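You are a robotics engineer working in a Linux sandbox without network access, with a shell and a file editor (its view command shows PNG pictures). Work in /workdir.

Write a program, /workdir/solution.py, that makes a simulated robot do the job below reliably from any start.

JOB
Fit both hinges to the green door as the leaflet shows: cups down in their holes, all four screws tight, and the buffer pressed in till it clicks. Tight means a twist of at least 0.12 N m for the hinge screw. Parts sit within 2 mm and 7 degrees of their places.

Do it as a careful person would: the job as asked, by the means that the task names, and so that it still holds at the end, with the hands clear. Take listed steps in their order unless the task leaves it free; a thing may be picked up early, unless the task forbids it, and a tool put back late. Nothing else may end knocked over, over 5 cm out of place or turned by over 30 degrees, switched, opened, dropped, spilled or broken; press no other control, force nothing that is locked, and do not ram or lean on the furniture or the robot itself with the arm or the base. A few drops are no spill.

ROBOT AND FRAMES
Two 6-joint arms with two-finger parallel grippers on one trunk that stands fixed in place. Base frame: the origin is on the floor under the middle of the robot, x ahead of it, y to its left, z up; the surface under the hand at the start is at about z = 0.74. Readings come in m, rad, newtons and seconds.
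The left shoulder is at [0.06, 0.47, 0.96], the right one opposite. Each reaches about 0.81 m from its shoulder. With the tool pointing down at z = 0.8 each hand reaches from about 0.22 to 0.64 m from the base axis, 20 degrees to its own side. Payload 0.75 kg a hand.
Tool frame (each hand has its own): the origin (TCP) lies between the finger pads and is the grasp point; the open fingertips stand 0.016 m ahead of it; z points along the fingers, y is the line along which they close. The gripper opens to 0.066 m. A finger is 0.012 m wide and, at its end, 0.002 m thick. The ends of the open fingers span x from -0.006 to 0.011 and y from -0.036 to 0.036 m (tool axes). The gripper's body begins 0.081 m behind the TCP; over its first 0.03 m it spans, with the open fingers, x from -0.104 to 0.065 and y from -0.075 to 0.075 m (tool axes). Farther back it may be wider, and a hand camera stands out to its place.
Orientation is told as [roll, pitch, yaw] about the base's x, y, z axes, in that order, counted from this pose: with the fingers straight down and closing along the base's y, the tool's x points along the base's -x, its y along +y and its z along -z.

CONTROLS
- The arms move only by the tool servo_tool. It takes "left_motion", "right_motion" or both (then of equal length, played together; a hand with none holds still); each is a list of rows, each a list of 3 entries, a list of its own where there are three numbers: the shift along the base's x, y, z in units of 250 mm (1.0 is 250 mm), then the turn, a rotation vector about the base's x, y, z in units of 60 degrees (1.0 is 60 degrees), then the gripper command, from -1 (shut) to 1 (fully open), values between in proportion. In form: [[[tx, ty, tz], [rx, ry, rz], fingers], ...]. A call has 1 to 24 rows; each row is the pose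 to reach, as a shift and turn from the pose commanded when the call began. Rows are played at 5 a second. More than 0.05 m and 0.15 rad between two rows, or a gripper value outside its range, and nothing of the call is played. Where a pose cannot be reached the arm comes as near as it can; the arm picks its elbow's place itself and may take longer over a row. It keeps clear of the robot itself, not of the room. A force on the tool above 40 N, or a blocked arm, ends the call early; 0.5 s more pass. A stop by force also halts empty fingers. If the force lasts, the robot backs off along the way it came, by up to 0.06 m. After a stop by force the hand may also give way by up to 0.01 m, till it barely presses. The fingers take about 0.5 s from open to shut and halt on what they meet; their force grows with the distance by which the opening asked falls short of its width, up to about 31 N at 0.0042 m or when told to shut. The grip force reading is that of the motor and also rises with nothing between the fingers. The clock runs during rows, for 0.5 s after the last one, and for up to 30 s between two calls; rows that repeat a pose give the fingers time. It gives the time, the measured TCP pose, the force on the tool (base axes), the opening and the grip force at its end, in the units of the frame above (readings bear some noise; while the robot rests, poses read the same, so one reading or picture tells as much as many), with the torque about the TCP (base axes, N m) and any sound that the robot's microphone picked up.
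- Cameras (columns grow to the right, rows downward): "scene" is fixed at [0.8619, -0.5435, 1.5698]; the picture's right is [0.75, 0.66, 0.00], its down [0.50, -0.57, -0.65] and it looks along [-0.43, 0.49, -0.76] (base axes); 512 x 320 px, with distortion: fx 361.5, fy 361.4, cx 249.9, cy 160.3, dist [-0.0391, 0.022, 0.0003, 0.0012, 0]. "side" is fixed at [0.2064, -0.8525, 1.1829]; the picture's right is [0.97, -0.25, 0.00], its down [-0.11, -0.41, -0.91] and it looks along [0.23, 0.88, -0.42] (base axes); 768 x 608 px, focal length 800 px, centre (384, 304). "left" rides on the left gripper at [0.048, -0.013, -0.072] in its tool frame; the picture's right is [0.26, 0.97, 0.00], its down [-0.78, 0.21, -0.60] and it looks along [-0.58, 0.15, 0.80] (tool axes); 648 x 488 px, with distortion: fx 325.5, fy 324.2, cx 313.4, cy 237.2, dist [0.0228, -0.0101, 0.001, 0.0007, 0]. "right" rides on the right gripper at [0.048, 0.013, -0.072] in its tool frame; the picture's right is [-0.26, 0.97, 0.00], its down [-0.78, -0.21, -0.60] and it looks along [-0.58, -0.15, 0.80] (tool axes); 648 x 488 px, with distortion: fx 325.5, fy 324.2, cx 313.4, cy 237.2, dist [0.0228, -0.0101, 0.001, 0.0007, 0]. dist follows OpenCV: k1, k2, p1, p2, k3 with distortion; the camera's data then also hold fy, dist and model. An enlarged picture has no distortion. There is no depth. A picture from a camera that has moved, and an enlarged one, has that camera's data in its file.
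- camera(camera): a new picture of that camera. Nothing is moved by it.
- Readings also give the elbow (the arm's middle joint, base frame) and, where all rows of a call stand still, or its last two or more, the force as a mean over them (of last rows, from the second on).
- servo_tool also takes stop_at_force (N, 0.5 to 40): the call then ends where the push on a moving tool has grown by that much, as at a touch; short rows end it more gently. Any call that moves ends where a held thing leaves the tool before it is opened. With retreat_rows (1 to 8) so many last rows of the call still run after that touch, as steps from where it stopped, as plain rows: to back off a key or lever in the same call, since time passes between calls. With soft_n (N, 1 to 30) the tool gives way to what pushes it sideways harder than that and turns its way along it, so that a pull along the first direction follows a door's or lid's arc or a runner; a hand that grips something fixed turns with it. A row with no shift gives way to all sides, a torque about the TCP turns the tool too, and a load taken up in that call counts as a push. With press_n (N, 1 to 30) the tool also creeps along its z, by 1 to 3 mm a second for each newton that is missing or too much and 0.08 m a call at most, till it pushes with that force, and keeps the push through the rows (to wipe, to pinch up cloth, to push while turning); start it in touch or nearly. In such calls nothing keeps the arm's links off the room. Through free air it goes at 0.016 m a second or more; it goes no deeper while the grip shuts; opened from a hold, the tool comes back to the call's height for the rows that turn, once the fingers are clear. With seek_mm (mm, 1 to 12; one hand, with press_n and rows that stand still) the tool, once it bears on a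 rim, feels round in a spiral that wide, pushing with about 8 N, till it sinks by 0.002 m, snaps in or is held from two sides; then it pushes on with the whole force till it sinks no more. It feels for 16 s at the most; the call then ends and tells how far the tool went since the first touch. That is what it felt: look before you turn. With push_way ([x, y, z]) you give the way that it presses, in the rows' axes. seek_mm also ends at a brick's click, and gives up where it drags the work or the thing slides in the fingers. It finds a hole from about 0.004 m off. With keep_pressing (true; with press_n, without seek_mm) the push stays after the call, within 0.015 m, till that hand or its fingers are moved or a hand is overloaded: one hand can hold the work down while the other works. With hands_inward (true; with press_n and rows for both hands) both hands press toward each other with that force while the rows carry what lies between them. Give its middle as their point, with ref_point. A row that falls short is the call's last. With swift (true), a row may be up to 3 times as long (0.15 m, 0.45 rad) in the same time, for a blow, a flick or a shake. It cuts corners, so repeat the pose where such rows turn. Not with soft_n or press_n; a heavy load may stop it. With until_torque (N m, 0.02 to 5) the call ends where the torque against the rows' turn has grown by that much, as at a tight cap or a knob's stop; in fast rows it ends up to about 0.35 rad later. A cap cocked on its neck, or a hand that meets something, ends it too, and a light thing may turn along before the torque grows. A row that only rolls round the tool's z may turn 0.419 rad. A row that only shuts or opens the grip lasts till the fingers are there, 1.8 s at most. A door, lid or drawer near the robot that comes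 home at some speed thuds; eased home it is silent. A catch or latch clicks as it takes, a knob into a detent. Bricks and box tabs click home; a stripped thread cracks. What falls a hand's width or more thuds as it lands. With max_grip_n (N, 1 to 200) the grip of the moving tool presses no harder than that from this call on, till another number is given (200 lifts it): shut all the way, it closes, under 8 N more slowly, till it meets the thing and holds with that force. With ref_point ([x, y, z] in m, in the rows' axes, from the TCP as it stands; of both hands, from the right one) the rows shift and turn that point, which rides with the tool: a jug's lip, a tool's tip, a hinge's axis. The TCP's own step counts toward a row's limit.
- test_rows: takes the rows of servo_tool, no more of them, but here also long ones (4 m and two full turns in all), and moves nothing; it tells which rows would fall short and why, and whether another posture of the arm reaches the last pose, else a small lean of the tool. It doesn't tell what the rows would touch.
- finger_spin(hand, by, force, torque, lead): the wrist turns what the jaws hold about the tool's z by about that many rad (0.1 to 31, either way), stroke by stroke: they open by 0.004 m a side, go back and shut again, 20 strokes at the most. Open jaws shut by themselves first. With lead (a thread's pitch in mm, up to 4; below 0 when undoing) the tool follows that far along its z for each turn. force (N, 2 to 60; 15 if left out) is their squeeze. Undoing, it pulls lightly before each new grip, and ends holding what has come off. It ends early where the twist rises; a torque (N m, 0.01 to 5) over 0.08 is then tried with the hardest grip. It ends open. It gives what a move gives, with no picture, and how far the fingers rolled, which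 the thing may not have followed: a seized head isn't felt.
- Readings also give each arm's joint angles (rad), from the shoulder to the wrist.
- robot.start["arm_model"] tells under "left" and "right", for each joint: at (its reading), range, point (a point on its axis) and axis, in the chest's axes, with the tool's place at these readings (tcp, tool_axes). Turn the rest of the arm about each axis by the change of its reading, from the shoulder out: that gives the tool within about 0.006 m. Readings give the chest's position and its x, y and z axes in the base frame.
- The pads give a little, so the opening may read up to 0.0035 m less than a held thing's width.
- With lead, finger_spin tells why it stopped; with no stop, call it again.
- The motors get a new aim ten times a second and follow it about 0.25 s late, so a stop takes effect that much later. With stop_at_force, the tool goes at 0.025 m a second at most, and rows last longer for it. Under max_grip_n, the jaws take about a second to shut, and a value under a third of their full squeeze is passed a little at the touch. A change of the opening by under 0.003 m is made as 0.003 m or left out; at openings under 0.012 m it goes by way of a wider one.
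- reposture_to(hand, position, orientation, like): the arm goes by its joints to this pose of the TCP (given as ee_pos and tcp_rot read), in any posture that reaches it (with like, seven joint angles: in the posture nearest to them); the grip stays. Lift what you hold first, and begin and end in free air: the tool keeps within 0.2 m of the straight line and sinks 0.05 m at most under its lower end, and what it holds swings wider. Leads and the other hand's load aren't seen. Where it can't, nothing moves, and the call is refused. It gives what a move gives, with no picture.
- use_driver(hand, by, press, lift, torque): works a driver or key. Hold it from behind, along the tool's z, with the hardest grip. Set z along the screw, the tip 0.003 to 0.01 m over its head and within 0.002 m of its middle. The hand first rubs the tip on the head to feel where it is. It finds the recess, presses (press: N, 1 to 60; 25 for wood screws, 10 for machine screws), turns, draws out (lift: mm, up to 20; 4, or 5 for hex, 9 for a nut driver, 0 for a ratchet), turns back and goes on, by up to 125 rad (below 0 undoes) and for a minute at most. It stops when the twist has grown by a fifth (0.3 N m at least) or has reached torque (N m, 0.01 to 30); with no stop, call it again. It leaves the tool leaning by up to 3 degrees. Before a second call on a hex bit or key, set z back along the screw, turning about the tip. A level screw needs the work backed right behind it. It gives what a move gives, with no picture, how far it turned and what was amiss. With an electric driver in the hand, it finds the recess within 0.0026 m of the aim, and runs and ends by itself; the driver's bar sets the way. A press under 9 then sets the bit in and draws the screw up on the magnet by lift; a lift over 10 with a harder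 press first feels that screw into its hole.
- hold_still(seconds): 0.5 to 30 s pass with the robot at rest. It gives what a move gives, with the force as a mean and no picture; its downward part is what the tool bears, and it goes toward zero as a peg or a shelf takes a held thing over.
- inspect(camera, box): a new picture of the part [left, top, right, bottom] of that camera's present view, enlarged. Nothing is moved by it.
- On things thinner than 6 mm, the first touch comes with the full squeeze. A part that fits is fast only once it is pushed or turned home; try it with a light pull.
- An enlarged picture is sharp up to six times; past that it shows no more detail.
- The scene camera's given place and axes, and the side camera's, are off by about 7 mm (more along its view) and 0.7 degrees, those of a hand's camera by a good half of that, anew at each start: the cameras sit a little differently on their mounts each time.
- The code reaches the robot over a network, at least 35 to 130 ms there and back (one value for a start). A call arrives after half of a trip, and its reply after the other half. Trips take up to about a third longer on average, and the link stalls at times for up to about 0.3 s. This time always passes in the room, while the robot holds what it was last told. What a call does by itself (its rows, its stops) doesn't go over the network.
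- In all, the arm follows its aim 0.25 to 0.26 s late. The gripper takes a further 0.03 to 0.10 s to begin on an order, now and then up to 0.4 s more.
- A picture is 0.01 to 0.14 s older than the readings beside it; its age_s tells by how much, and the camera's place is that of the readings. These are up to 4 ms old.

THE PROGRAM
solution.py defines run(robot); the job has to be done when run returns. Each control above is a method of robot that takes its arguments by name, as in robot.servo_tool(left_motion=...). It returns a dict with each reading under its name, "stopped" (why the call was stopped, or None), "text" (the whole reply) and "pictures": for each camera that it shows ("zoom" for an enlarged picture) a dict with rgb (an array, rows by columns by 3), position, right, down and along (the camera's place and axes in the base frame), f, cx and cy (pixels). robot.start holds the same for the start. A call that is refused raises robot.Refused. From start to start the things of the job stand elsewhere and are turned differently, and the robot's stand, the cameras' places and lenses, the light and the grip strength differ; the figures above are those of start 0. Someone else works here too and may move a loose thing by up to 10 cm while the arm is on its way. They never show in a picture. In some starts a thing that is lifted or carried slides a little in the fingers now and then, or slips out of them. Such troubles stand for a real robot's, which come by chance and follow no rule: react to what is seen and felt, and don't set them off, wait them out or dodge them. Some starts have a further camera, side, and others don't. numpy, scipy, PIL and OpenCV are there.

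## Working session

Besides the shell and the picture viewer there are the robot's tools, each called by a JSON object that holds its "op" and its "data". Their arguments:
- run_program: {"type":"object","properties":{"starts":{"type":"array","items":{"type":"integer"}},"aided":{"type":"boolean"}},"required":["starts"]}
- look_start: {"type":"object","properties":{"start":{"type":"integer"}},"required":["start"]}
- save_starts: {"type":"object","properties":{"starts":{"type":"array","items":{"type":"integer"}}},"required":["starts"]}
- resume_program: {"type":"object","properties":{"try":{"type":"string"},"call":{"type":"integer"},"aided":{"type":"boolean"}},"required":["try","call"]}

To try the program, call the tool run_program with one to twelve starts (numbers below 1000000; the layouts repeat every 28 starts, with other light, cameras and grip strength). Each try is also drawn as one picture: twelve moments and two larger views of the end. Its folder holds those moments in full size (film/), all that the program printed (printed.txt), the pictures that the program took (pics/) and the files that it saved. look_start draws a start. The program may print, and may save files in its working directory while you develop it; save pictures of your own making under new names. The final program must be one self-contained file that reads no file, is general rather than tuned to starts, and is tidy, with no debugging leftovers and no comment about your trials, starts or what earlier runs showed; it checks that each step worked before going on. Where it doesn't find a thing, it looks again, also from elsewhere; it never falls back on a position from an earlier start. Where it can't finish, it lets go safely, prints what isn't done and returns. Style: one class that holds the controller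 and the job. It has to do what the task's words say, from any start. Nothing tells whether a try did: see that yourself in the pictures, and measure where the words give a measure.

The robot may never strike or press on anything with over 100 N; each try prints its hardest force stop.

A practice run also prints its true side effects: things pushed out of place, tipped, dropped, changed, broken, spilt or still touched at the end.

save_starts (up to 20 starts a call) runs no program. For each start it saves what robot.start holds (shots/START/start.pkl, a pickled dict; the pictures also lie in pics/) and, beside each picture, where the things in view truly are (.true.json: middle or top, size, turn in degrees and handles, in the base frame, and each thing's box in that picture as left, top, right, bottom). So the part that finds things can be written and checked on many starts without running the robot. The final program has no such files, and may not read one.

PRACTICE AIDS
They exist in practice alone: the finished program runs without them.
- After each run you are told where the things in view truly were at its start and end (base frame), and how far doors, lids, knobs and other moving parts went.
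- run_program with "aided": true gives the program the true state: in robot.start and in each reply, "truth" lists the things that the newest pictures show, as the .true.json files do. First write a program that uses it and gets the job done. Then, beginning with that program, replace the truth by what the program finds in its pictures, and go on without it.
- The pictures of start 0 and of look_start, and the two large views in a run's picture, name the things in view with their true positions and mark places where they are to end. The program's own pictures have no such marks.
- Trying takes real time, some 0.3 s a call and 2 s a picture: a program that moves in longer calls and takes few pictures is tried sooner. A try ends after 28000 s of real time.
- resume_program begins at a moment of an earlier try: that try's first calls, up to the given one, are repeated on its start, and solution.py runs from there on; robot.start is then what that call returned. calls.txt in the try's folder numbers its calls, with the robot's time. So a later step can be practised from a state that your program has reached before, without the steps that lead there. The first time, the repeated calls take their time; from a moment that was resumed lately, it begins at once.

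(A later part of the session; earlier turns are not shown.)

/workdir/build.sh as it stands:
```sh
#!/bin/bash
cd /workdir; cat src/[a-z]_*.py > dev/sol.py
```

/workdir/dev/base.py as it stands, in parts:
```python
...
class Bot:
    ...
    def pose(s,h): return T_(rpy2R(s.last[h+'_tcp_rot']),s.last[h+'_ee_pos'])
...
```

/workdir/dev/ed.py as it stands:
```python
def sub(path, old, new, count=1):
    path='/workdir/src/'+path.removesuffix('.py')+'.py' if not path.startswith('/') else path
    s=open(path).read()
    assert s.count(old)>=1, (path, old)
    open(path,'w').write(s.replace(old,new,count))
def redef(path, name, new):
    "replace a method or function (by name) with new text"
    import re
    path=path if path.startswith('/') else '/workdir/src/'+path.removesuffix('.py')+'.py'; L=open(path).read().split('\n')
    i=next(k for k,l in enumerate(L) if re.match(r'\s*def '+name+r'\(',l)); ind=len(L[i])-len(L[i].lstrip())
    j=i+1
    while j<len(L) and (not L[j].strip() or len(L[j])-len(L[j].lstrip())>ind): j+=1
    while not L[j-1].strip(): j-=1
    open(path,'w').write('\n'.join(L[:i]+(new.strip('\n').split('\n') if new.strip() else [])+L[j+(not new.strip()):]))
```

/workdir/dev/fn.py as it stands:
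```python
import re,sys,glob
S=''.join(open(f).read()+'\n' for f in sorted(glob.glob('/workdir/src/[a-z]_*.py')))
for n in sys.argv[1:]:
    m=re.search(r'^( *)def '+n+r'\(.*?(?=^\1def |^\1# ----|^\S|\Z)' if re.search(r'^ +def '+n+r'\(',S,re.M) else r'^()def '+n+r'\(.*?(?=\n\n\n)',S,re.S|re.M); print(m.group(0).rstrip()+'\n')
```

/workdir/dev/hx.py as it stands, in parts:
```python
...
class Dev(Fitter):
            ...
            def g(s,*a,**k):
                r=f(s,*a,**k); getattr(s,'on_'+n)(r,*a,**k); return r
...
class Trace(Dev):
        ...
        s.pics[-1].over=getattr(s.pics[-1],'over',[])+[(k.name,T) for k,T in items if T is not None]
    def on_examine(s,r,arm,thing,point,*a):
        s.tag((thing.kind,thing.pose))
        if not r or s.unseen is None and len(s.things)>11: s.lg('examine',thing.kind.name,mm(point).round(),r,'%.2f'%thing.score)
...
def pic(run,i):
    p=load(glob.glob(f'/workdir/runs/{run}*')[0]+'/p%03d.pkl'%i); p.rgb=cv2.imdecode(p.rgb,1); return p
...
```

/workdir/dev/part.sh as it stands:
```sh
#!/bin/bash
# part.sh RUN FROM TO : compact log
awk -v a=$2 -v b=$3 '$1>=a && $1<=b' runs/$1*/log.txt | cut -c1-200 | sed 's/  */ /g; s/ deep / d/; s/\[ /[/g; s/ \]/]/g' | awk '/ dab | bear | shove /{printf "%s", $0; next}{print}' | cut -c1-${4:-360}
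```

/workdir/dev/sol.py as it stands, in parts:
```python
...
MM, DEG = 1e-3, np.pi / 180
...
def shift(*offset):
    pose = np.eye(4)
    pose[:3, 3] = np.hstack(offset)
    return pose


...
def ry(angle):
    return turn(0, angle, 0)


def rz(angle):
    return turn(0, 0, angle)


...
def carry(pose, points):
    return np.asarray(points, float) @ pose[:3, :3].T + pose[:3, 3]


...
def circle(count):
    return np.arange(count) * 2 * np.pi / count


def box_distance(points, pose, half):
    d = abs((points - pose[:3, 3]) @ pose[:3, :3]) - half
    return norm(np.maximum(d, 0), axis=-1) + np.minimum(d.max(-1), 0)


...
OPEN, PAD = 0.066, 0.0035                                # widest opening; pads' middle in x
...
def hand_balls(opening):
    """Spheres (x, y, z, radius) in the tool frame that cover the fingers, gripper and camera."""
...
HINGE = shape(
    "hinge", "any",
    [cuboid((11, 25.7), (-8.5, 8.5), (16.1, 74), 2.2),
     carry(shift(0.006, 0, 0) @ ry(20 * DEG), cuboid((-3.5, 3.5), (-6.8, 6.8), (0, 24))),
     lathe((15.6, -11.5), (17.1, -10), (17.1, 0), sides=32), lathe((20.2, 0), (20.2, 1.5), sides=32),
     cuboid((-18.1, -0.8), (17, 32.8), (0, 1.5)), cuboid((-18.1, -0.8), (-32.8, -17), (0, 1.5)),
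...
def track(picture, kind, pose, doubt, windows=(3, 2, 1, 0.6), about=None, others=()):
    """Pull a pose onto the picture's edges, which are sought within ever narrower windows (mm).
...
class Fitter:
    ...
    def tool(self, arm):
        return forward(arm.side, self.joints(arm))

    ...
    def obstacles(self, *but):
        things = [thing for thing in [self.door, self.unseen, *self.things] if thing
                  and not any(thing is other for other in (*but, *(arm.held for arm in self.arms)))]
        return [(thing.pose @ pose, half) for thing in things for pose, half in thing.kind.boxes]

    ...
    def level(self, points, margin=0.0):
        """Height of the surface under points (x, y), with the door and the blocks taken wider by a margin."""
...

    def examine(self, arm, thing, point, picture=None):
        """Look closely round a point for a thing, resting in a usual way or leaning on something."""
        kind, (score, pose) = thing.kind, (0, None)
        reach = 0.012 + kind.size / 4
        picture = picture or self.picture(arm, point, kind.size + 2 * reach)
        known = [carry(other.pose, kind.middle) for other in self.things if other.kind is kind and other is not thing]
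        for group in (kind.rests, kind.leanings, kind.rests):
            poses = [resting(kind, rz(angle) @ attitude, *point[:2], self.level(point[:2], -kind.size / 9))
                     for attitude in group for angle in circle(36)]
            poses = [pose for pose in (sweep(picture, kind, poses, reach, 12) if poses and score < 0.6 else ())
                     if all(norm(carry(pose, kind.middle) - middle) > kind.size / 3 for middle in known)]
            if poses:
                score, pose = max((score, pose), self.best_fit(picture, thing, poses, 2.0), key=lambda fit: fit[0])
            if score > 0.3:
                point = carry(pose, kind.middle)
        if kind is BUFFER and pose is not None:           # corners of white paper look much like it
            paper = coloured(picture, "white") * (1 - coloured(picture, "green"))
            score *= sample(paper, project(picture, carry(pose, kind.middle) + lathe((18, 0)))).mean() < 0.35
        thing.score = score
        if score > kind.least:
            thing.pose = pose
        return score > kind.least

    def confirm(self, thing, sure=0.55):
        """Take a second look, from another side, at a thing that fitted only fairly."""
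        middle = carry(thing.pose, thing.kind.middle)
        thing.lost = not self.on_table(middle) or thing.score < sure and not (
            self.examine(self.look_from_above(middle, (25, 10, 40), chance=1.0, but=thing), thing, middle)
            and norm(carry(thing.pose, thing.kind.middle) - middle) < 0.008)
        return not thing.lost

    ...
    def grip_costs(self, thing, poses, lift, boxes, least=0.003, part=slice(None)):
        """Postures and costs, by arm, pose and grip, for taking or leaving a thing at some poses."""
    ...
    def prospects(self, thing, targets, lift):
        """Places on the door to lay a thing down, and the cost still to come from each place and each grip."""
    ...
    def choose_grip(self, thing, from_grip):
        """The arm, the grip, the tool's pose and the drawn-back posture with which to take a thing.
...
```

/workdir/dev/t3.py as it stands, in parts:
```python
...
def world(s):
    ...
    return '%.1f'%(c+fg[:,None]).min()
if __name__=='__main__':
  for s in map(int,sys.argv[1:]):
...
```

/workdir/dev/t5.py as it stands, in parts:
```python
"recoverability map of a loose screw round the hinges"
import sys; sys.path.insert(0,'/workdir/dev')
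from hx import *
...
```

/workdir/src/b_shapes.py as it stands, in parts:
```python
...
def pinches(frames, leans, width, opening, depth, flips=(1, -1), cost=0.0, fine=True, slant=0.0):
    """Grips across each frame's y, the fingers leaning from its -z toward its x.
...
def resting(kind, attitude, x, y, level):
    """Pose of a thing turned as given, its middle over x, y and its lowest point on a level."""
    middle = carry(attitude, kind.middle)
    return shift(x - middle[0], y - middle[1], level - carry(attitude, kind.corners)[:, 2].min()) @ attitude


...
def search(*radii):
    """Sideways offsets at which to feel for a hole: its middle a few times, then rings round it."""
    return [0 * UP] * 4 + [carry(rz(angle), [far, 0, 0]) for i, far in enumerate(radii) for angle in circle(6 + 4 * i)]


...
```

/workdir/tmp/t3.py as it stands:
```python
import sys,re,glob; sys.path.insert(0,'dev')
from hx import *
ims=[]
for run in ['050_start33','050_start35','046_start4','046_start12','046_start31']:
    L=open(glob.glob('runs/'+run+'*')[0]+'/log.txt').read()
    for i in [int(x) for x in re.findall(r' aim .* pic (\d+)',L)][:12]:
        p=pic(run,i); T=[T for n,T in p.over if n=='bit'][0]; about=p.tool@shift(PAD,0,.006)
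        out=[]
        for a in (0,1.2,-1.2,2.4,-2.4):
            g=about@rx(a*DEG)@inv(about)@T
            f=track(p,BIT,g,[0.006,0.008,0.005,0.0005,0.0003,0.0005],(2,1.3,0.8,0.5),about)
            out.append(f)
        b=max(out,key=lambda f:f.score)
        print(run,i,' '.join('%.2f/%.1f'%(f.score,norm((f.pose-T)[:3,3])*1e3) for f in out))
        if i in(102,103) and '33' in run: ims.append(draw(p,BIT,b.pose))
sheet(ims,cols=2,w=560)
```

```bash
cd /workdir && cat > tmp/e5.py <<'EOF'
import sys; sys.path.insert(0,'/workdir/dev')
from ed import *
sub('e_look','''        for group in (kind.rests, kind.leanings, kind.rests):
            poses = [resting(kind, rz(angle) @ attitude, *point[:2], self.level(point[:2], -kind.size / 9))
                     for attitude in group for angle in circle(36)]
''','''        for group in (None, kind.rests, kind.leanings, kind.rests):
            poses = [thing.pose] * again if group is None else [
                resting(kind, rz(angle) @ attitude, *point[:2], self.level(point[:2], -kind.size / 9))
                for attitude in group for angle in circle(36)]
''')
sub('e_look','''    def examine(self, arm, thing, point, picture=None):
        """Look closely round a point for a thing, resting in a usual way or leaning on something."""''',
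'''    def examine(self, arm, thing, point, picture=None, again=False):
        """Look closely round a point for a thing: as it was just seen, resting in a usual way or leaning on something."""''')
sub('e_look','''chance=1.0, but=thing), thing, middle)
            and norm(carry(thing.pose, thing.kind.middle) - middle) < 0.008)''','''chance=1.0, but=thing), thing, middle, again=True)
            and norm(carry(thing.pose, thing.kind.middle) - middle) < 0.006 + thing.kind.size / 10)''')
EOF
python tmp/e5.py; sed -i 's/def on_examine(s,r,arm,thing,point,\*a):/def on_examine(s,r,arm,thing,point,*a,**k):/' dev/hx.py; ./build.sh; cat dev/t5.py; python dev/fn.py hand_balls clearance inverse shortfall route paced
```

```text
"recoverability map of a loose screw round the hinges"
import sys; sys.path.insert(0,'/workdir/dev')
from hx import *
F=revive(sys.argv[1] if len(sys.argv)>1 else '053_start46')
print(mm(F.door.pose[:3,3]),mm(overreach(F.door.pose)))
s=[t for t in F.things if t.kind is SCREW and t.seat is None]
t=min(s,key=lambda t:abs(t.pose[0,3]-.57)+abs(t.pose[1,3]-.157))
F.things=[o for o in F.things if o is t or o.kind is not SCREW or o.seat is not None]
tg=rolled(F.door.pose@PILOTS[3])
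t.pose=shift(.3,0,.76)@ry(np.pi)
pl,fp,fg=F.prospects(t,tg,SCREW.lift)
print('finite grips',np.isfinite(fg).sum(1),len(SCREW.grips),'upside',fg[:,-10:])
xs=np.arange(.05,.2001,.01)
for name,atts in (('lying',[rz(a)@SCREW.rests[0] for a in circle(4)+.3]),('head',[SCREW.rests[1]])):
  print(name,'x=',(xs*1e3).round())
  for y in np.arange(.04,.2001,.015):
    row=''
    for x in xs:
        p=carry(F.door.pose,[x,y,0]); ok=n=0
        for A in atts:
            t.pose=resting(SCREW,A,*p[:2],F.level(p[:2]))
            if min(box_distance(carry(t.pose,SCREW.hull),*b).min() for b in F.obstacles(t))<-.0015: continue
            n+=1; poses,extra=stances(t)
            c=F.grip_costs(t,poses[::2],SCREW.lift,F.obstacles(t),-.003)[1]+fg[:,None]
            ok+=np.isfinite(c).any()
        row+=' %d/%d'%(ok,n) if n else '  . '
    print('%4d'%(y*1e3),row)
def hand_balls(opening):
    """Spheres (x, y, z, radius) in the tool frame that cover the fingers, gripper and camera."""
    balls = [[tip + (root - tip) * f, s * (opening / 2 + 0.001 + 0.016 * f), 0.015 - 0.069 * f, 0.0002 + 0.0145 * f]
             for s in (1, -1) for tip, root in ((-0.001, -0.02), (0.008, 0.021))
             for f in (0, 0.07, 0.15, 0.25, 0.38, 0.52, 0.68, 0.85, 1)]
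    balls += [[x, s * (opening / 2 + 0.017), -0.069, 0.019] for x in (-0.01, 0.01) for s in (1, -1)]
    balls += [[x, y, -0.09, 0.023] for x in (-0.007, 0.007) for y in np.linspace(-0.064, 0.064, 8)]
    balls += [[0.052, y, -0.086, 0.021] for y in (-0.013, 0.013)]
    balls += [[x, y, z, 0.024] for x, z in ((-0.098, -0.117), (-0.076, -0.128), (-0.052, -0.128))
              for y in (-0.01, 0.01)]
    return np.array(balls + [[-0.008, 0, -0.118, 0.035], [0, 0, -0.155, 0.037], [0, 0, -0.195, 0.039]])

def clearance(side, joints, balls, boxes):
    """Least distance of hand and forearm from the table and the boxes, for each posture."""
    poses = frames(side, joints)
    forearm = np.array([[0, 0, z, 0.036] for z in np.arange(0.04, 0.29, 0.04)])
    points = np.concatenate([spread(poses[5], balls), spread(poses[2], forearm)], -2)
    radii = np.r_[balls[:, 3], forearm[:, 3]]
    distance = points[..., 2] - TABLE
    for pose, half in BODY + boxes:
        close = ((points - pose[:3, 3]) ** 2).sum(-1) < (norm(half) + 0.08) ** 2
        distance[close] = np.minimum(distance[close], box_distance(points[close], pose, half))
    return (distance - radii).min(-1)

def inverse(side, tools):
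    """Both wrist postures for a stack of tool poses, and how awkward each one is."""
    x, y, z = np.moveaxis(tools[..., :3, 3] - HAND * tools[..., :3, 2] - SHOULDER * [1, side, 1], -1, 0)
    upper, waist = norm(ELBOW), np.arctan2(y, x)
    bend = np.arccos(np.clip((x * x + y * y + z * z - upper ** 2 - FOREARM ** 2) / (2 * upper * FOREARM), -1, 1))
    lift = np.arctan2(np.hypot(x, y), z) - np.arctan2(FOREARM * np.sin(bend), upper + FOREARM * np.cos(bend))
    c, s, cp, sp = np.cos(waist), np.sin(waist), np.cos(lift + bend), np.sin(lift + bend)
    forearm = np.stack([c * cp, s * cp, -sp, -s, c, 0 * c, c * sp, s * sp, cp], -1).reshape(x.shape + (3, 3))
    m = forearm @ tools[..., :3, :3]
    joints = np.array([np.stack([waist, lift - ELBOW_SET, bend + ELBOW_SET,
                                 np.arctan2(k * m[..., 1, 2], k * m[..., 0, 2]),
                                 k * np.arccos(np.clip(m[..., 2, 2], -1, 1)),
                                 np.arctan2(k * m[..., 2, 1], -k * m[..., 2, 0])], -1)
                       for k in (1, -1)]) * senses(side)
    room = (np.minimum(joints - LOWEST, HIGHEST - joints) + [0, 0.1, 1, 0, 0, 0]).min(-1)
    strain = (shortfall(bend, 1.0, 0.4) * 2 + shortfall(np.pi - bend, 0.9, 0.5)
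              + shortfall(room, 0.4, 0.14) + shortfall(abs(joints[..., 4]), 0.5, 0.22))
    return joints, strain

def shortfall(value, easy, least):
    """Cost that is zero above easy, one at least and infinite below it."""
    return np.where(value < least, np.inf, (np.maximum(easy - value, 0) / (easy - least)) ** 2)

def route(start, goal, room, rng, margin=0.03):
    """Corners of a free path in joint space, found with two random trees, or None."""
    ends = np.array([start, goal])
    tight = room(ends) - 0.002

    def free(a, b):
        joints = between(a, b, 0.02)
        needed = (tight + 0.09 * abs(joints[:, None] - ends).max(2)).min(1)
        return (room(joints) > np.minimum(needed, margin)).all()

    def branch(tree, i):
        return [] if i < 0 else branch(tree, tree[i][1]) + [tree[i][0]]

    if free(start, goal):
        return [start, goal]
    trees = [[(start, -1)], [(goal, -1)]]
    for count in range(1200):
        scatter = rng.normal(0, 0.15 + count / 1000, 6) * [0.5, 1, 1, 1, 1, 1] - [0, 0.15, 0.1, 0, 0, 0]
        new = np.clip(start + (goal - start) * rng.random() + scatter, LOWEST + 0.15, HIGHEST - 0.15)
        new[2] = np.clip(new[2], 0.6, 2.75)
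        for second, tree in enumerate(trees[::1 - 2 * (count % 2)]):
            i = np.argmin(norm([node - new for node, _ in tree], axis=1))
            step = new - tree[i][0]
            new = new if second else tree[i][0] + step * min(1, 0.6 / abs(step).max())
            new[4] = np.copysign(max(abs(new[4]), 0.3), new[4])
            if not free(tree[i][0], new):
                break
            tree.append((new, i))
        else:
            path = branch(trees[0], len(trees[0]) - 1) + branch(trees[1], len(trees[1]) - 1)[-2::-1]
            corners = [0]
            while corners[-1] < len(path) - 1:
                i = corners[-1]
                corners.append(next(j for j in range(len(path) - 1, i, -1) if j == i + 1 or free(path[i], path[j])))
            return [path[i] for i in corners]
    return None

def paced(side, corners, balls, room):
    """Postures, one a row, along a path: slow where there is little room, and resting at its corners."""
    rows = []
    for a, b in zip(corners, corners[1:]):
        path = np.vstack([a, between(a, b, 0.01)])
        sweeps = norm(np.diff(spread(forward(side, path), balls), axis=0), axis=2).max(1)
        allowed = np.clip(0.6 * minimum_filter1d(room(path[1:]), 15), 0.015, 0.07)
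        times = np.cumsum(np.maximum(sweeps / allowed, abs(np.diff(path, axis=0)).max(1) / 0.09))
        rows += [*path[1 + np.searchsorted(times, np.arange(1, times[-1]))], b, b]
    return rows[:-1]
```

```bash
cd /workdir && cat > dev/t18.py <<'EOF'
"recoverability of a hinge that fell over the door's far edge"
import sys; sys.path.insert(0,'/workdir/dev')
from t3 import *
from collections import Counter
def fallen(F,rng):
    cup=CUPS[rng.integers(2)]
    while True:
        lean=rng.random()<.5
        yaw=rng.normal(0,40*DEG) if lean or rng.random()<.6 else rng.uniform(0,2*np.pi)
        if lean:
            roll=rng.uniform(-60,60)*DEG; o=carry(F.door.pose,[.13+rng.uniform(-.012,.008),cup[1,3]+rng.normal(0,.04),0])
            best=None
            for t in np.arange(85,125,1):
                T=shift(o)@rz(yaw)@ry(t*DEG)@rz(roll); P=carry(T,HINGE.points); g=P[:,2]-F.level(P[:,:2]); up=HINGE.points[:,2]>.05
                e=abs(g[up].min()-g[~up].min())
                if best is None or e<best[0]: best=e,shift(0,0,-g.min())@T
            if best[0]<.002: return best[1],'lean'
        else:
            o=carry(F.door.pose,[.13+rng.uniform(.03,.08),cup[1,3]+rng.normal(0,.05),0])
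            T=resting(HINGE,rz(yaw)@HINGE.rests[rng.choice([1,1,2,3])],*o[:2],TABLE)
            if min(box_distance(carry(T,HINGE.points),*b).min() for b in F.obstacles())>0: return T,'flat'
def can(F,t,fg):
    t.misses=2; t.tried=[]
    try: arm,g,T,q=F.choose_grip(t,fg); return HINGE.grips.index(g) if 0 else [id(x) for x in HINGE.grips].index(id(g))
    except RuntimeError: return None
if __name__=='__main__':
  rng=np.random.default_rng(1)
  for s,door in ((9,(.505,0)),(12,(.505,.05)),(10,(.455,.1)),(0,(.545,-.011)),(8,(.519,-.028)),(22,(.481,-.074))):
    F=world(s); F.things=[t for t in F.things if t.kind not in (HINGE,SCREW,BUFFER)]; F.door.pose=shift(*door,.758)
    t=new(HINGE,shift(.3,.3,.75)); fg=F.prospects(t,[F.door.pose@CUPS[0]],.035)[2]; C=Counter(); D=F.door.pose
    for i in range(14):
        F.door.pose=D; t.pose,how=fallen(F,rng); r=can(F,t,fg); res='now'
        if r is None:
            F.door.pose=shift(-.045,0,0)@D; m=carry(t.pose,HINGE.middle)
            if how=='lean':
                yaw=np.arctan2(t.pose[1,2],t.pose[0,2]); roll=np.arctan2(t.pose[2,1],-t.pose[2,0])
                t.pose=resting(HINGE,rz(yaw)@HINGE.rests[1 if abs(roll)<.4 else 2 if roll>0 else 3],m[0]-.005,m[1],TABLE)
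            r=can(F,t,fg); res='pulled' if r is not None else 'never'
        C[how,res]+=1
    print(s,door,sorted(C.items()),flush=True)
EOF
export OMP_NUM_THREADS=1 OPENBLAS_NUM_THREADS=1; cd dev; time python t18.py
```

```text
9 (0.505, 0) [(('flat', 'never'), 1), (('flat', 'now'), 2), (('lean', 'never'), 1), (('lean', 'now'), 9), (('lean', 'pulled'), 1)]
12 (0.505, 0.05) [(('flat', 'now'), 1), (('lean', 'never'), 2), (('lean', 'now'), 11)]
10 (0.455, 0.1) [(('flat', 'now'), 1), (('lean', 'never'), 1), (('lean', 'now'), 11), (('lean', 'pulled'), 1)]
0 (0.545, -0.011) [(('flat', 'never'), 4), (('flat', 'pulled'), 1), (('lean', 'never'), 2), (('lean', 'now'), 6), (('lean', 'pulled'), 1)]
8 (0.519, -0.028) [(('flat', 'never'), 5), (('flat', 'now'), 1), (('lean', 'never'), 1), (('lean', 'now'), 6), (('lean', 'pulled'), 1)]
22 (0.481, -0.074) [(('flat', 'never'), 3), (('flat', 'now'), 4), (('lean', 'never'), 1), (('lean', 'now'), 6)]
real	0m19.331s
user	0m18.287s
sys	0m1.028s
```

```bash
cd /workdir && cat > dev/t19.py <<'EOF'
"which extra hinge grips would help at the far edge"
import sys; sys.path.insert(0,'/workdir/dev')
from t18 import *
def own_clear(g):
    B=hand_balls(g.opening); d=9
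    for back in (0,.006,.015,.03):
        P=carry(g.tool@shift(0,0,-back),B[:,:3])
        d=min(d,(np.min([norm(P[:,None]-HINGE.points,axis=2).min(1)],0)-B[:,3]).min())
    return d
C={}
for z in (.066,.058,.04,.024):
  for roll in (0,43,-43):
    for skew in (0,22,-22,40,-40):
      for lean in (105,120,135,148):
        for flip in (1,-1):
          for op in (44,62):
            g=pinches([shift(.0184,0,z)@rz(roll*DEG)@rx(skew*DEG)],[lean],17,op,11,(flip,),fine=False)[0]
            if own_clear(g)>.002: C['arm',z,roll,skew,lean,flip,op]=g; break
for roll in (0,22,-22,43,-43,65,-65):
  for lean in (115,135,150,165):
    for skew in (0,15,-15,30,-30):
      for flip in (1,-1):
        g=pinches([shift(0,0,-.007)@rz(roll*DEG)@rx(skew*DEG)],[lean],34,62,12,(flip,),fine=False)[0]
        if own_clear(g)>.0005: C['cup',roll,skew,lean,flip]=g
print(len(C),len(HINGE.grips),flush=True)
K=Record(**{**vars(HINGE),'grips':list(C.values())}); names=list(C); rows=[]
rng=np.random.default_rng(2); tot=0
for s,door in ((9,(.505,0)),(12,(.505,.05)),(10,(.455,.1)),(0,(.545,-.011)),(8,(.519,-.028)),(22,(.481,-.074))):
    F=world(s); F.things=[t for t in F.things if t.kind not in (HINGE,SCREW,BUFFER)]; F.door.pose=shift(*door,.758)
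    t=new(HINGE,shift(.3,.3,.75)); fg=F.prospects(t,[F.door.pose@CUPS[0]],.035)[2]; D=F.door.pose
    for i in range(50):
        tot+=1; F.door.pose=D; t.pose,how=fallen(F,rng)
        if can(F,t,fg) is not None: continue
        ok=np.isfinite(F.grip_costs(new(K,t.pose),t.pose[None],.035,F.obstacles(),0)[1]).any((0,1))
        F.door.pose=shift(-.045,0,0)@D; m=carry(t.pose,HINGE.middle)
        if how=='lean':
            yaw=np.arctan2(t.pose[1,2],t.pose[0,2]); roll=np.arctan2(t.pose[2,1],-t.pose[2,0])
            t.pose=resting(HINGE,rz(yaw)@HINGE.rests[1 if abs(roll)<.4 else 2 if roll>0 else 3],m[0]-.005,m[1],TABLE)
        if can(F,t,fg) is not None: continue
        ok|=np.isfinite(F.grip_costs(new(K,t.pose),t.pose[None],.035,F.obstacles(),0)[1]).any((0,1))
        rows.append(ok)
R=np.array(rows); print(tot,'never',len(R),'helped',R.any(1).sum())
for _ in range(12):
    k=R.sum(0).argmax()
    if not R[:,k].any(): break
    print(names[k],R[:,k].sum()); R=R[~R[:,k]]
EOF
export OMP_NUM_THREADS=1 OPENBLAS_NUM_THREADS=1; cd dev; time python t19.py
```

```text
344 224
300 never 64 helped 34
('cup', 65, -15, 135, -1) 12
('cup', -65, 15, 135, -1) 10
('cup', 22, -15, 115, 1) 2
('cup', 22, 0, 135, -1) 2
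('cup', -43, -15, 165, -1) 2
('cup', 0, 0, 150, 1) 1
('cup', 22, -30, 150, -1) 1
('cup', -22, 30, 150, -1) 1
('cup', -43, 15, 150, -1) 1
('cup', -65, 30, 115, 1) 1
('cup', -65, 30, 135, 1) 1
real	0m54.737s
user	0m53.148s
sys	0m1.572s
```

```bash
cd /workdir && cat > dev/t20.py <<'EOF'
import sys,re; sys.path.insert(0,'/workdir/dev')
from hx import *
for run,idx in (('062_start178',range(33,42)),('062_start174',range(39,55))):
  for i in idx:
    p=pic(run,i); T=[T for n,T in p.over if n=='hinge'][0]
    # grip point ~ tool PAD
    about=p.tool@shift(PAD,0,.007); W=np.array([4,3,2,1.3,.8,.6])*HINGE.reach; out=[]
    for d in ([0.02,0.05,0.02,0.002,0.0005,0.002],):
      for pv in (0,-4,4,-8,8):
        f=track(p,HINGE,about@ry(pv*DEG)@inv(about)@T,d,W,about); out.append('%.2f/%.2f/%.1f'%(f.score,f.evenness,np.arccos(f.pose[2,2])/DEG))
    print(i,[(t['centre'],t['tilt']) for t in p.truth if t['name']=='concealed hinge' and norm(t['centre']-T[:3,3])<.08],'%.1f'%(np.arccos(T[2,2])/DEG),*out)
EOF
python dev/t20.py; dev/part.sh 062_start174 126 191 400 | cut -c1-330
```

```text
33 [([0.56, -0.013, 0.831], 2)] 1.1 0.65/0.00/1.3 0.20/0.00/4.1 0.54/0.00/3.8 0.38/0.00/7.4 0.51/0.00/7.9
34 [([0.564, -0.012, 0.801], 1)] 0.6 0.69/0.00/0.5 0.67/0.00/2.5 0.60/0.00/4.1 0.57/0.00/6.8 0.57/0.00/6.7
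35 [([0.563, -0.014, 0.8], 3)] 0.7 0.60/0.00/1.2 0.59/0.00/4.2 0.45/0.00/3.2 0.60/0.00/8.2 0.40/0.00/6.1
36 [([0.562, -0.013, 0.801], 4)] 0.9 0.60/0.00/1.5 0.69/0.00/3.8 0.51/0.00/2.9 0.57/0.00/8.1 0.35/0.00/6.2
37 [([0.563, -0.013, 0.8], 4)] 0.6 0.55/0.00/0.7 0.72/0.00/3.4 0.64/0.00/3.7 0.55/0.00/6.8 0.65/0.00/7.7
38 [([0.564, -0.013, 0.8], 5)] 0.6 0.66/0.00/0.4 0.25/0.00/3.9 0.64/0.00/3.6 0.31/0.00/8.5 0.55/0.00/7.7
39 [([0.562, -0.012, 0.801], 7)] 0.7 0.63/0.00/0.7 0.32/0.00/3.9 0.54/0.00/3.6 0.32/0.00/7.8 0.54/0.00/7.9
40 [([0.558, -0.011, 0.801], 9)] 0.4 0.72/0.00/0.2 0.75/0.00/3.5 0.58/0.00/3.9 0.33/0.00/8.2 0.52/0.00/7.6
41 [([0.556, -0.013, 0.801], 11)] 0.6 0.66/0.00/0.6 0.75/0.00/3.7 0.48/0.00/3.8 0.39/0.00/8.3 0.52/0.00/7.2
39 [([0.62, -0.164, 0.827], 1)] 0.5 0.74/0.34/0.6 0.73/0.35/0.8 0.74/0.34/0.3 0.69/0.30/1.3 0.73/0.34/0.4
40 [([0.623, -0.162, 0.801], 0)] 0.5 0.71/0.33/0.6 0.71/0.33/0.8 0.75/0.34/0.4 0.27/0.16/7.7 0.77/0.35/0.5
41 [([0.621, -0.165, 0.801], 1)] 0.3 0.75/0.35/0.4 0.73/0.34/0.3 0.76/0.35/0.6 0.26/0.16/8.9 0.77/0.36/1.0
42 [([0.62, -0.166, 0.801], 1)] 0.3 0.73/0.34/0.3 0.72/0.32/0.3 0.79/0.37/0.5 0.21/0.12/11.0 0.75/0.34/1.0
43 [([0.622, -0.166, 0.801], 2)] 1.1 0.73/0.33/1.2 0.75/0.33/0.9 0.78/0.35/1.5 0.22/0.11/5.9 0.76/0.34/1.9
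44 [([0.624, -0.164, 0.801], 1)] 0.5 0.79/0.36/0.6 0.79/0.35/0.4 0.80/0.36/0.9 0.76/0.34/0.4 0.79/0.36/1.2
45 [([0.62, -0.162, 0.801], 1)] 0.3 0.74/0.33/0.3 0.75/0.33/0.1 0.76/0.34/0.6 0.45/0.17/3.5 0.76/0.34/1.0
46 [([0.62, -0.166, 0.801], 1)] 0.4 0.80/0.35/0.4 0.80/0.35/0.2 0.81/0.36/0.6 0.44/0.17/3.7 0.83/0.37/1.0
47 [([0.618, -0.168, 0.801], 2)] 1.7 0.79/0.35/1.8 0.78/0.35/1.5 0.79/0.36/2.1 0.78/0.35/1.2 0.77/0.36/2.5
48 [([0.622, -0.167, 0.801], 1)] 0.4 0.80/0.35/0.5 0.82/0.35/0.1 0.81/0.35/0.8 0.78/0.33/0.2 0.81/0.35/1.2
49 [([0.623, -0.167, 0.801], 1)] 0.3 0.75/0.32/0.3 0.74/0.32/0.2 0.77/0.33/0.6 0.73/0.30/0.4 0.77/0.33/1.1
50 [([0.626, -0.165, 0.801], 1)] 0.1 0.69/0.30/0.2 0.69/0.28/0.4 0.70/0.31/0.6 0.68/0.28/0.8 0.67/0.31/1.2
51 [([0.623, -0.163, 0.801], 1)] 0.7 0.81/0.35/0.7 0.80/0.34/0.4 0.80/0.34/1.1 0.79/0.34/0.0 0.78/0.34/1.5
52 [([0.623, -0.162, 0.801], 1)] 0.7 0.78/0.33/0.8 0.76/0.33/0.5 0.78/0.33/1.1 0.78/0.33/0.2 0.76/0.34/1.7
53 [([0.621, -0.16, 0.802], 5)] 4.4 0.72/0.30/5.0 0.71/0.28/4.3 0.77/0.31/5.6 0.41/0.18/4.4 0.75/0.30/6.0
54 [([0.619, -0.163, 0.8], 6)] 4.8 0.72/0.26/5.5 0.70/0.25/4.8 0.70/0.26/6.1 0.43/0.15/1.9 0.71/0.26/6.7
126 hold True 0.76 w 17.2 [0.1 1.3 -0.1] [3.4 0.5 -3.] pic 36
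128 hold True 0.76 w 17.2 [0.3 0.6 -0.1] [3.8 0.8 -3.9] pic 37
131 door True 0.83 [504.7 -53.2] -0.56 pic 38
133 hold True 0.79 w 17.2 [0.3 0.3 -0.] [4. 0.9 -4.3] pic 39
135 dab [-1.3 0.8 -1.5] d0 136 dab [-0.6 -3.5 -1.7] d0 137 dab [-1.8 0.5 -2.4] d0 138 dab [3.3 3.5 1.8] d0.007 139 hold True 0.79 w 17.2 [0.2 0.8 -0.2] [4. 0.9 -4.5] pic 40
140 dab [1.1 0.4 2.] d0.007 141 hold True 0.79 w 17.2 [0.1 1.1 -0.3] [4.1 0.9 -4.6] pic 41
142 dab [0.1 -0.1 2.2] d0.007 143 hold True 0.79 w 17.2 [-0.1 1.5 -0.4] [4. 1. -4.7] pic 42
144 dab [2.1 -1.2 1.8] d0.007 145 hold True 0.76 w 17.2 [-0.3 2.8 -0.5] [4.1 1. -5.2] pic 43
146 dab [0.8 1.7 2.2] d0.007 147 hold True 0.81 w 17.2 [-0.4 3.1 -0.5] [4.1 1. -5.3] pic 44
148 dab [-1.8 1.4 2.2] d0.007 149 hold True 0.77 w 17.2 [-0.4 3.3 -0.5] [4.1 1. -5.2] pic 45
150 dab [0.1 -2.5 2.3] d0.007 151 hold True 0.83 w 17.2 [-0.5 3.5 -0.5] [4. 1. -5.3] pic 46
152 dab [0.5 -2.2 1.7] d0.007 153 hold True 0.80 w 17.2 [-0.4 5.3 -0.8] [4. 1. -5.6] pic 47
155 dab [-1.3 0.8 3.1] d0 156 dab [-2.5 -3.8 -2.6] d0 157 dab [1. 3.6 0.4] d0 158 dab [3.1 1. 1.7] d0.007 159 hold True 0.79 w 17.2 [-0.6 6.3 -0.7] [3.8 1. -5.6] pic 48
160 dab [1.8 1. 1.8] d0.007 161 hold True 0.78 w 17.2 [-0.5 6.9 -0.6] [3.8 1. -5.7] pic 49
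162 dab [0.7 0.5 1.9] d0.007 163 hold True 0.72 w 17.2 [-0.9 7.2 -0.9] [3.5 1. -5.5] pic 50
164 dab [-1.5 -0.8 1.6] d0.007 165 hold True 0.79 w 17.2 [-0.8 7.9 -0.8] [3.6 1. -5.8] pic 51
166 dab [0.9 -1.7 1.8] d0.007 167 hold True 0.82 w 17.2 [-0.8 8.5 -0.8] [3.5 1. -5.9] pic 52
168 dab [0.7 0.6 1.4] d0.007 169 press_on 8.0
170 hold True 0.70 w 17.2 [-0.7 13.5 -1.] [3.1 1. -6.5] pic 53
172 dab [-1.8 -0. 3.3] d0 173 dab [-0.5 0.6 -2.7] d0 174 dab [1.4 -1.2 -0.8] d0 175 dab [3.3 -0.3 -0.1] d0.007 176 press_on 8.0
177 hold True 0.74 w 17.2 [-0.9 19. -1.2] [2.6 1.1 -7.] pic 54
179 dab [-1.6 0.1 -1.1] d0 180 dab [-0.1 -0.6 1.1] d0 181 dab [-0.5 1.7 -0.] d0 182 dab [0. 0. -6.2] d0.007 183 press_on 8.0
191 door True 1.00 [503.3 -53.6] -0.62 pic 55
191 seated True 0.59 [-0.2 -0.5 -0.5] [0.8 -0.6 -0.7] [([0.615, -0.165, 0.789], -90.0, 0), ([0.624, 0.382, 0.763], -35.0, 90), ([0.505, -0.05, 0.749], -90.0, 0)]
191 STEP fit hinge 2 fit_hinge t=511 real=677
```

```bash
cd /workdir && cat > dev/t21.py <<'EOF'
import sys,re,glob,collections
H=collections.Counter(); rows=[]
for d in sorted(glob.glob('/workdir/runs/0*')):
    if int(d.split('/')[-1][:3])<int(sys.argv[1]): continue
    try: L=open(d+'/log.txt').read()
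    except: continue
    for seg in re.split(r'\n(?= *\d+ STEP)',L):
        if 'fit_hinge' not in seg.split('\n')[0]: continue
        n=len(re.findall(r'deep 0.007',seg))
        if not n: continue
        g=re.findall(r'grip hinge (\w+) (\w+) z (\[.*?\]) x (\[.*?\])',seg)
        f=re.findall(r'FAIL (.*?)\|',seg); first=re.search(r'dab (\[.*?\]) deep 0.007',seg)[1]
        hold=re.findall(r'hold True (\S+) w \S+ (\[.*?\]) (\[.*?\])',seg.split('deep 0.007')[0])
        H[min(n,10)]+=1
        if n>4 or f: print(d.split('/')[-1],n,re.sub(' +',' ',str(g[-1:] and g[-1][::2]+g[-1][3:])),re.sub(' +',' ',first+str(hold[-1:])),f)
print(sorted(H.items()))
EOF
python dev/t21.py 52
```

```text
053_start44 5 ('right', '[ 0.82 0. -0.57]', '[0.6 0. 0.8]') [ 1.2 1.3 -3.8][('0.64', '[ 0.4 0.8 -0.5]', '[-0.2 0.2 -0.4]')] []
054_start51 19 ('right', '[ 0.82 0. -0.57]', '[0.6 0. 0.8]') [ 2.9 1.1 -0.9][('0.61', '[-0.1 0. 0.5]', '[-0.1 -0. -0.6]')] []
055_start52 20 ('left', '[ 0.82 0. -0.57]', '[0.6 0. 0.8]') [ 1.3 -0.3 -3.7][('0.75', '[0.5 0.8 0.7]', '[ 0.4 0.9 -1.2]')] ['the cup does not find its hole ']
055_start55 1 ('left', '[ 0.57 0. -0.82]', '[-0.8 0. -0.6]') [ 0.1 0.2 -7.1][('0.76', '[0.5 0.6 0.5]', '[ 0.3 0.2 -0.4]')] ['the hinge does not sit right ']
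055_start79 20 ('right', '[ 0.82 0. -0.57]', '[0.6 0. 0.8]') [ 1.6 0.9 -0.8][('0.62', '[-0.1 0.2 0.1]', '[1. 0.4 0.1]')] ['the cup does not find its hole ']
055_start79 20 ('right', '[ 0.82 0. -0.57]', '[0.6 0. 0.8]') [ 1.7 0.9 -0.9][('0.66', '[ 0.1 1. -0.1]', '[ 0.3 0.4 -0.6]')] ['the cup does not find its hole ']
055_start79 5 ('right', '[ 0.82 0. -0.57]', '[0.6 0. 0.8]') [ 1.5 1.3 -0.8][('0.61', '[ 0. 0.4 -0.2]', '[ 0.4 0.4 -0.2]')] []
058_start73 1 ('left', '[ 0.71 0. -0.71]', '[-0.7 0. -0.7]') [ 1.8 -0.1 -5.2][('0.81', '[-0.7 -0.4 0.5]', '[ 0.1 0.7 -0.2]')] ['the hinge does not sit right ']
058_start94 9 ('left', '[ 0.57 0. -0.82]', '[-0.8 0. -0.6]') [ 4.2 -0.3 2.4][('0.88', '[ 0. 0.7 -0.1]', '[-0. 0.5 1.5]')] ['the cup does not find its hole ']
058_start97 5 ('right', '[ 0.82 0. -0.57]', '[0.6 0. 0.8]') [ 2.1 1. -0.7][('0.76', '[-0.5 0.5 -0.4]', '[ 0.2 0.3 -1.5]')] []
058_start97 5 ('right', '[ 0.71 0. -0.71]', '[0.7 0. 0.7]') [2.2 1.1 2.6][('0.48', '[-0.5 4.7 -1.4]', '[-5.5 0.4 7.4]')] []
059_start74 6 ('left', '[ 0.71 0. -0.71]', '[-0.7 0. -0.7]') [ 3.7 -1.5 -0.1][('0.80', '[ 0.3 -0.2 0.7]', '[-0.8 -0.2 0.7]')] ['the hinge does not sit right ']
059_start75 5 ('left', '[ 0.82 0. -0.57]', '[0.6 0. 0.8]') [ 2.5 0.9 -0.1][('0.70', '[ 0.3 5.4 -0.2]', '[-1.7 -0.4 -1.4]')] []
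059_start97 5 ('left', '[ 0.82 0. -0.57]', '[0.6 0. 0.8]') [ 3.1 -2.8 0.4][('0.62', '[0.4 6. 0.9]', '[-5.4 -0.2 2.9]')] []
060_start122 5 ('left', '[ 0.42 0. -0.91]', '[-0.9 0. -0.4]') [ 2.1 -2. -0.2][('0.77', '[-0.2 -2.3 0.4]', '[ 0.7 -0.2 1.4]')] []
062_start174 16 ('right', '[ 0.57 0. -0.82]', '[-0.8 0. -0.6]') [3.3 3.5 1.8][('0.79', '[ 0.3 0.3 -0. ]', '[ 4. 0.9 -4.3]')] []
062_start178 9 ('right', '[ 0.82 0. -0.57]', '[0.6 0. 0.8]') [ 1.7 1.4 -1. ][('0.69', '[-0.1 0.1 0. ]', '[ 0.1 -0. -1. ]')] ['the hinge does not sit right ']
[(1, 76), (2, 12), (3, 4), (4, 2), (5, 7), (6, 1), (9, 2), (10, 5)]
```

```bash
cd /workdir && dev/part.sh 062_start174 865 911 220 | head -60; python dev/t9.py 062 2>&1 | tail -20
```

```text
865 door True 0.64 [505. -53.3] 0.34 hinge 2.6 [2.0, 1.0] pic 323
865 stands True 0.84 [-0.5 -0.] [-0.1 0.5 -0.5] ([0.605, -0.139, 0.766], 0) pic 323
865 STEP tighten screw 1 drive t=2975 real=3969
865 grip driver right fine z [-0. -0.91 -0.42] x [-0. -0.4 0.9] q [0.6 1. 0.8 -1. 1.9 -1.1]
869 refine driver True 0.47 moved 17 axis 1 spin -5 pic 324
869 grip driver right fine z [-0. -0.91 -0.42] x [-0. -0.4 0.9] q [0.5 1. 0.8 -1. 1.9 -1.1]
871 refine driver True 0.57 moved 1 axis 1 spin 2 pic 325
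873 dab [-1.2 2. 1.2] d0 874 dab [-0.1 -0.5 -2.] d0 875 dab [0.6 -0.1 0.4] d0.0 876 shut w 41.9
877 shove [-0.8 -0.1 -0.1 0.7 2.2 -3.2]878 shove [-0.9 0.1 -1. 2.2 1.6 -4.]879 shove [-1. 0. -1.1 1.8 1.1 -7.1]880 shove [-1.2 0.1 -0.7 2.3 -0.6 -7.]881 shove [-1.4 -0.1 0.9 7.5 -4.9 -1.2]882 shove [-2. -0.8 -1.3 3.3 -3.
887 hold True 0.75 w 41.8 [0.8 -0.6 -0.4] [2.3 0.9 -5.2] pic 327
889 dab [-3.3 -0. -5.1] d0 890 dab [-2.8 1.1 0.3] d0 891 aim True bit 0.44 screw 0.62 [0.6 0.9 13.] pic 328
892 dab [0.6 -1.7 0.5] d0 893 dab [2.4 0.1 0.3] d0 894 aim True bit 0.46 screw 0.54 [5.3 -0.2 4.3] pic 329
895 dab [-1.1 0.3 2.1] d0.003 896 dab [4.6 3.8 1.5] d0.003 897 dab [-1.8 -0.4 2.7] d0.003 898 dab [0.2 -0.5 3.2] d0.003 899 bear 14 sank 5.6 [-1.8 -4.4 -2.4] F [-0.5, -2.1, -0.9] 0.01900 bear 18 sank 8.9 [-4.5 -5.7 -11.3
909 FAIL the screw has not gone down | 
910 STEP see whether a screw is in its hole look_again t=3052 real=4086
910 FAIL there is no room to lay the driver down | 
910 STEP see whether a screw is in its hole look_again t=3052 real=4087
910 FAIL there is no room to lay the driver down | 
910 STEP see whether a screw is in its hole look_again t=3052 real=4087
910 FAIL there is no room to lay the driver down | 
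910 STEP see whether a screw is in its hole look_again t=3052 real=4087
910 FAIL there is no room to lay the driver down | 
910 STEP see whether a screw is in its hole look_again t=3052 real=4087
910 FAIL there is no room to lay the driver down | 
910 STEP see whether a screw is in its hole look_again t=3052 real=4087
910 FAIL there is no room to lay the driver down | 
910 STEP see whether a screw is in its hole look_again t=3052 real=4087
910 FAIL there is no room to lay the driver down | 
910 STEP see whether a screw is in its hole look_again t=3052 real=4088
910 FAIL there is no room to lay the driver down | 
910 STEP see whether a screw is in its hole look_again t=3052 real=4088
910 FAIL there is no room to lay the driver down | 
910 STEP see whether a screw is in its hole look_again t=3052 real=4088
910 FAIL there is no room to lay the driver down | 
910 STEP see whether a screw is in its hole look_again t=3052 real=4088
910 FAIL there is no room to lay the driver down | 
910 STEP see whether a screw is in its hole look_again t=3052 real=4088
910 FAIL there is no room to lay the driver down | 
910 STEP put the driver back stow_driver t=3052 real=4088
/workdir/dev/t9.py:12: SyntaxWarning: invalid escape sequence '\d'
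  m=re.search('tighten screw (\d)',l)
(('l', 65), 3) 1 ok 0 lat 7.7
(('r', 65), 1) 1 ok 0 lat 7.4
(('r', 75), 1) 3 ok 3 lat 2.9
(('r', 75), 2) 3 ok 3 lat 1.8
(('r', 75), 3) 2 ok 2 lat 2.5
(('r', 75), 4) 2 ok 2 lat 3.8
062_start159 543 3 ('l', 65) -8,2,-6 -6,-1,-10 -5,-2,-10 -6,-1,-10 1,3,-10 4,7,-11 5,7,-11
062_start174 865 1 ('r', 65) -2,-4,-2 -4,-6,-11 -2,-6,-12 -0,-7,-12 2,-10,-12 3,-11,-13 4,-10,-13
```

```bash
cd /workdir && dev/part.sh 062_start159 543 716 200 | grep -v "examine.*False" | head -110
```

```text
543 STEP tighten screw 3 drive t=1239 real=1479
546 hold True 0.76 w 41.5 [0. 1.4 0.] [-3.8 0. 0.9] pic 122
548 dab [-0.3 -0.3 -2.] d0 549 dab [-0.2 0.6 -0.6] d0.003 553 refine driver True 0.67 moved 0 axis 0 spin -0 pic 123
553 set down
553 grip driver left fine z [0.91 0. -0.42] x [0.4 0. 0.9] q [1. 0.8 1.2 -0.2 0.8 0.3]
558 refine driver True 0.75 moved 2 axis 0 spin 0 pic 124
560 dab [-0.6 -1. 0.9] d0 561 dab [-1.1 0.5 -0.2] d0 562 dab [0.9 0.8 0.3] d0.0 563 dab [0.6 0.6 -0.1] d0.0 564 shut w 41.5
566 hold True 0.98 w 41.5 [0.2 0.1 0.3] [0.3 -0.2 1.4] pic 125
569 hold True 0.86 w 41.5 [0.3 0.5 0.3] [-1.1 -0.2 1.9] pic 126
571 dab [-3.7 2.3 -7.1] d0 572 dab [1.9 0.3 4.1] d0 573 aim True bit 0.66 screw 0.61 [1.1 -0.2 22.2] pic 127
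574 dab [-0.4 0.9 -2.2] d0 575 dab [1.1 -2. 4.1] d0 576 aim True bit 0.74 screw 0.62 [0.7 -1.2 13.1] pic 128
577 dab [-1.7 -2.7 -1.7] d0.003 578 dab [1.8 -1.5 -0.1] d0.003 579 dab [2. 3.5 4.2] d0.003 580 dab [-0. -1. 4.6] d0.003 581 bear 14 sank 10.5 [-7.5 1.8 -6.] F [0.4, -0.8, -2.0] -0.01582 bear 18 sank 3
592 FAIL the screw has not gone down | 
593 STEP see whether a screw is in its hole look_again t=1337 real=1603
596 hold True 0.87 w 41.5 [0.4 -3.5 -0.3] [-4.6 -0.2 2.8] pic 129
598 hold True 0.79 w 41.5 [0.5 -3.2 -0.4] [-5.4 -0.2 3.3] pic 130
600 dab [-2.2 -0.3 -1.5] d0 601 dab [0.2 0.9 -1.] d0.003 605 refine driver True 0.76 moved 1 axis 0 spin 0 pic 131
605 set down
607 door True 0.66 [501.6 7.5] 0.53 hinge 0.7 [0.0, 0.0] pic 132
607 stands True 0.83 [0.3 0.6] [-0. 0. -0.6] ([0.606, 0.096, 0.766], 0) pic 132
607 STEP tighten screw 3 drive t=1361 real=1631
607 grip driver left fine z [0.91 0. -0.42] x [0.4 0. 0.9] q [1.1 0.7 1.2 -0.5 1.1 1.7]
609 refine driver True 0.76 moved 2 axis 0 spin 0 pic 133
611 dab [-0.4 -1.1 1.3] d0 612 dab [0.3 1.4 -0.8] d0 613 dab [-0.5 -0.8 0.] d0.0 614 shut w 41.5
616 hold True 0.90 w 41.5 [0.1 -0.3 0.2] [-0.5 -0.2 0.7] pic 134
619 hold True 0.90 w 41.5 [0.3 -0. 0.2] [-1.2 -0.1 1.6] pic 135
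621 dab [-1.1 2.4 -4.] d0 622 dab [-0.7 -0.8 1.3] d0 623 aim True bit 0.72 screw 0.52 [-0.2 -0.4 19.3] pic 136
624 dab [-1.3 -0.9 -2.] d0 625 dab [-2.2 1.5 -0.6] d0 626 aim True bit 0.71 screw 0.56 [-2.1 0.5 8.7] pic 137
627 dab [0.9 0.2 -1.3] d0.003 628 bear 14 sank 2.0 [0.5 1.2 -3.3] F [1.0, -0.2, 1.7] -0.01629 bear 18 sank 0.5 [0.4 1. -3.9] F [-0.6, -0.4, 4.2] -0.03630 bear 22 sank 2.0 [0.5 1. -5.9] F [-0.2, -1.5, 
636 STEP tighten screw 4 drive t=1414 real=1701
638 hold True 0.90 w 41.5 [0.4 -0.4 0.] [-1.9 -0.1 2.1] pic 138
640 dab [-3.6 2.6 -5.6] d0 641 dab [1.8 0.8 2.2] d0 642 aim False bit 0.68 screw 0.32 [2.7 1.3 20.2] pic 139
644 door True 0.72 [502. 5.9] 0.53 hinge 0.3 [0.0, 0.0] pic 140
645 door True 0.73 [501.7 5.9] 0.53 hinge 0.5 [0.0, 0.0] pic 141
645 stands False 0.22 [-0.3 -0.6] [-0.1 0. -0.] ([0.602, 0.144, 0.763], 82) pic 141
645 FAIL the screw is not seen under the bit | 
646 STEP see whether a screw is in its hole look_again t=1435 real=1731
649 hold True 0.82 w 41.5 [0.5 0.2 -0.] [-6. -0.3 3.3] pic 142
651 dab [-2.3 1.6 -2.6] d0 652 dab [1.4 -1. -0.9] d0.003 656 refine driver True 0.79 moved 1 axis 0 spin -0 pic 143
656 set down
658 door True 0.64 [502.3 7.6] 0.34 hinge -1.4 [0.0, 0.0] pic 144
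658 stands False 0.04 [-0.1 -0.] [0. -0. 0.] ([0.602, 0.144, 0.763], 82) pic 144
665 door True 0.80 [501.5 7.3] 0.44 pic 146
665 door True 0.80 [501.9 6.8] 0.56 pic 146
669 door True 0.65 [502.9 7.1] 0.38 hinge 0.1 [0.0, 0.0] pic 147
669 stands False 0.08 [0.7 -0.1] [-0. -0.1 0.] ([0.602, 0.144, 0.763], 82) pic 147
669 STEP set screw 4 stand t=1488 real=1782
672 examine screw [600. 146. 761.] True 0.75
672 grip screw left fine z [0.53 0. -0.85] x [-0.8 0. -0.5] q [0.7 0.7 1.6 1.9 -0.4 1.7]
676 refine screw True 0.79 moved 3 axis 0 spin 0 pic 149
678 dab [-1.7 -0.3 0.4] d0 679 dab [0.2 0.4 -0.3] d0 680 dab [1.1 -0.1 -1.3] d0.002 681 shut w 9.5
683 hold True 0.67 w 9.5 [0.9 -0.3 -0.7] [-0. -0.1 -1.6] pic 150
687 hold True 0.51 w 9.5 [0.5 0.5 -0.7] [-0.5 -0.3 -1.6] pic 151
688 door True 0.65 [502.5 6.9] 0.40 hinge -0.4 [0.0, 0.0] pic 152
690 dab [-0.1 0.1 0.5] d0 691 dab [1.6 -0.9 1.8] d0.003 692 hold True 0.60 w 9.5 [-0.6 -0.1 -0.3] [-0.4 -0.5 -1.5] pic 153
692 door False 0.00 [499.6 7.7] 0.40 hinge -0.4 [0.0, 0.0] pic 153
692 door False 0.00 [499.6 7.7] 0.40 hinge -0.4 [0.0, 0.0] pic 153
692 tip [-14.2 -2.4 0.] ([0.592, 0.14, 0.767], 4)
693 dab [-2.3 0.6 0.2] d0 694 dab [0.8 -0.7 0.2] d0 695 hold True 0.66 w 9.5 [-1. -2.2 -0.3] [-0.2 -0.5 -1.3] pic 154
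695 door True 0.52 [502. 6.7] 0.90 hinge 0.5 [0.0, 0.0] pic 154
695 tip [0.5 -1.4 5.2] ([0.608, 0.141, 0.772], 5)
696 dab [-0.2 0.6 -0.9] d0.0013 697 hold True 0.52 w 9.5 [-0.4 -3.6 -0.7] [-0.1 -0.5 -1.] pic 155
697 door True 0.59 [502. 6.3] 0.90 hinge 0.6 [0.0, 0.0] pic 155
697 tip [-0. 0.2 -1.1] ([0.607, 0.143, 0.766], 0)
701 door True 0.63 [503.7 5.8] 0.73 hinge 0.5 [0.0, 0.0] pic 156
701 stands True 0.85 [-0.3 0.2] [-0.1 0.2 -0.2] ([0.607, 0.143, 0.766], 0) pic 156
701 STEP tighten screw 4 drive t=1562 real=1886
701 grip driver left fine z [0.91 0. -0.42] x [0.4 0. 0.9] q [1.1 0.8 1.2 -0.5 1.2 1.7]
705 refine driver True 0.76 moved 2 axis 0 spin 0 pic 157
707 dab [-0.2 1. -0.1] d0 708 dab [-0.1 -0.6 0.8] d0 709 dab [0.3 -1.1 1.6] d0.0 710 dab [0.1 -0.8 -0.3] d0.0 711 shut w 41.5
713 hold True 0.86 w 41.5 [0.3 -0.2 0.2] [-0.8 -0.2 1.1] pic 158
714 FAIL the driver left the fingers | ('stopped in row 8 (left hand): the held thing left the tool; the commanded pose is now the measured one', 0.0, 0.0655)
715 STEP tighten screw 4 drive t=1591 real=1907
```

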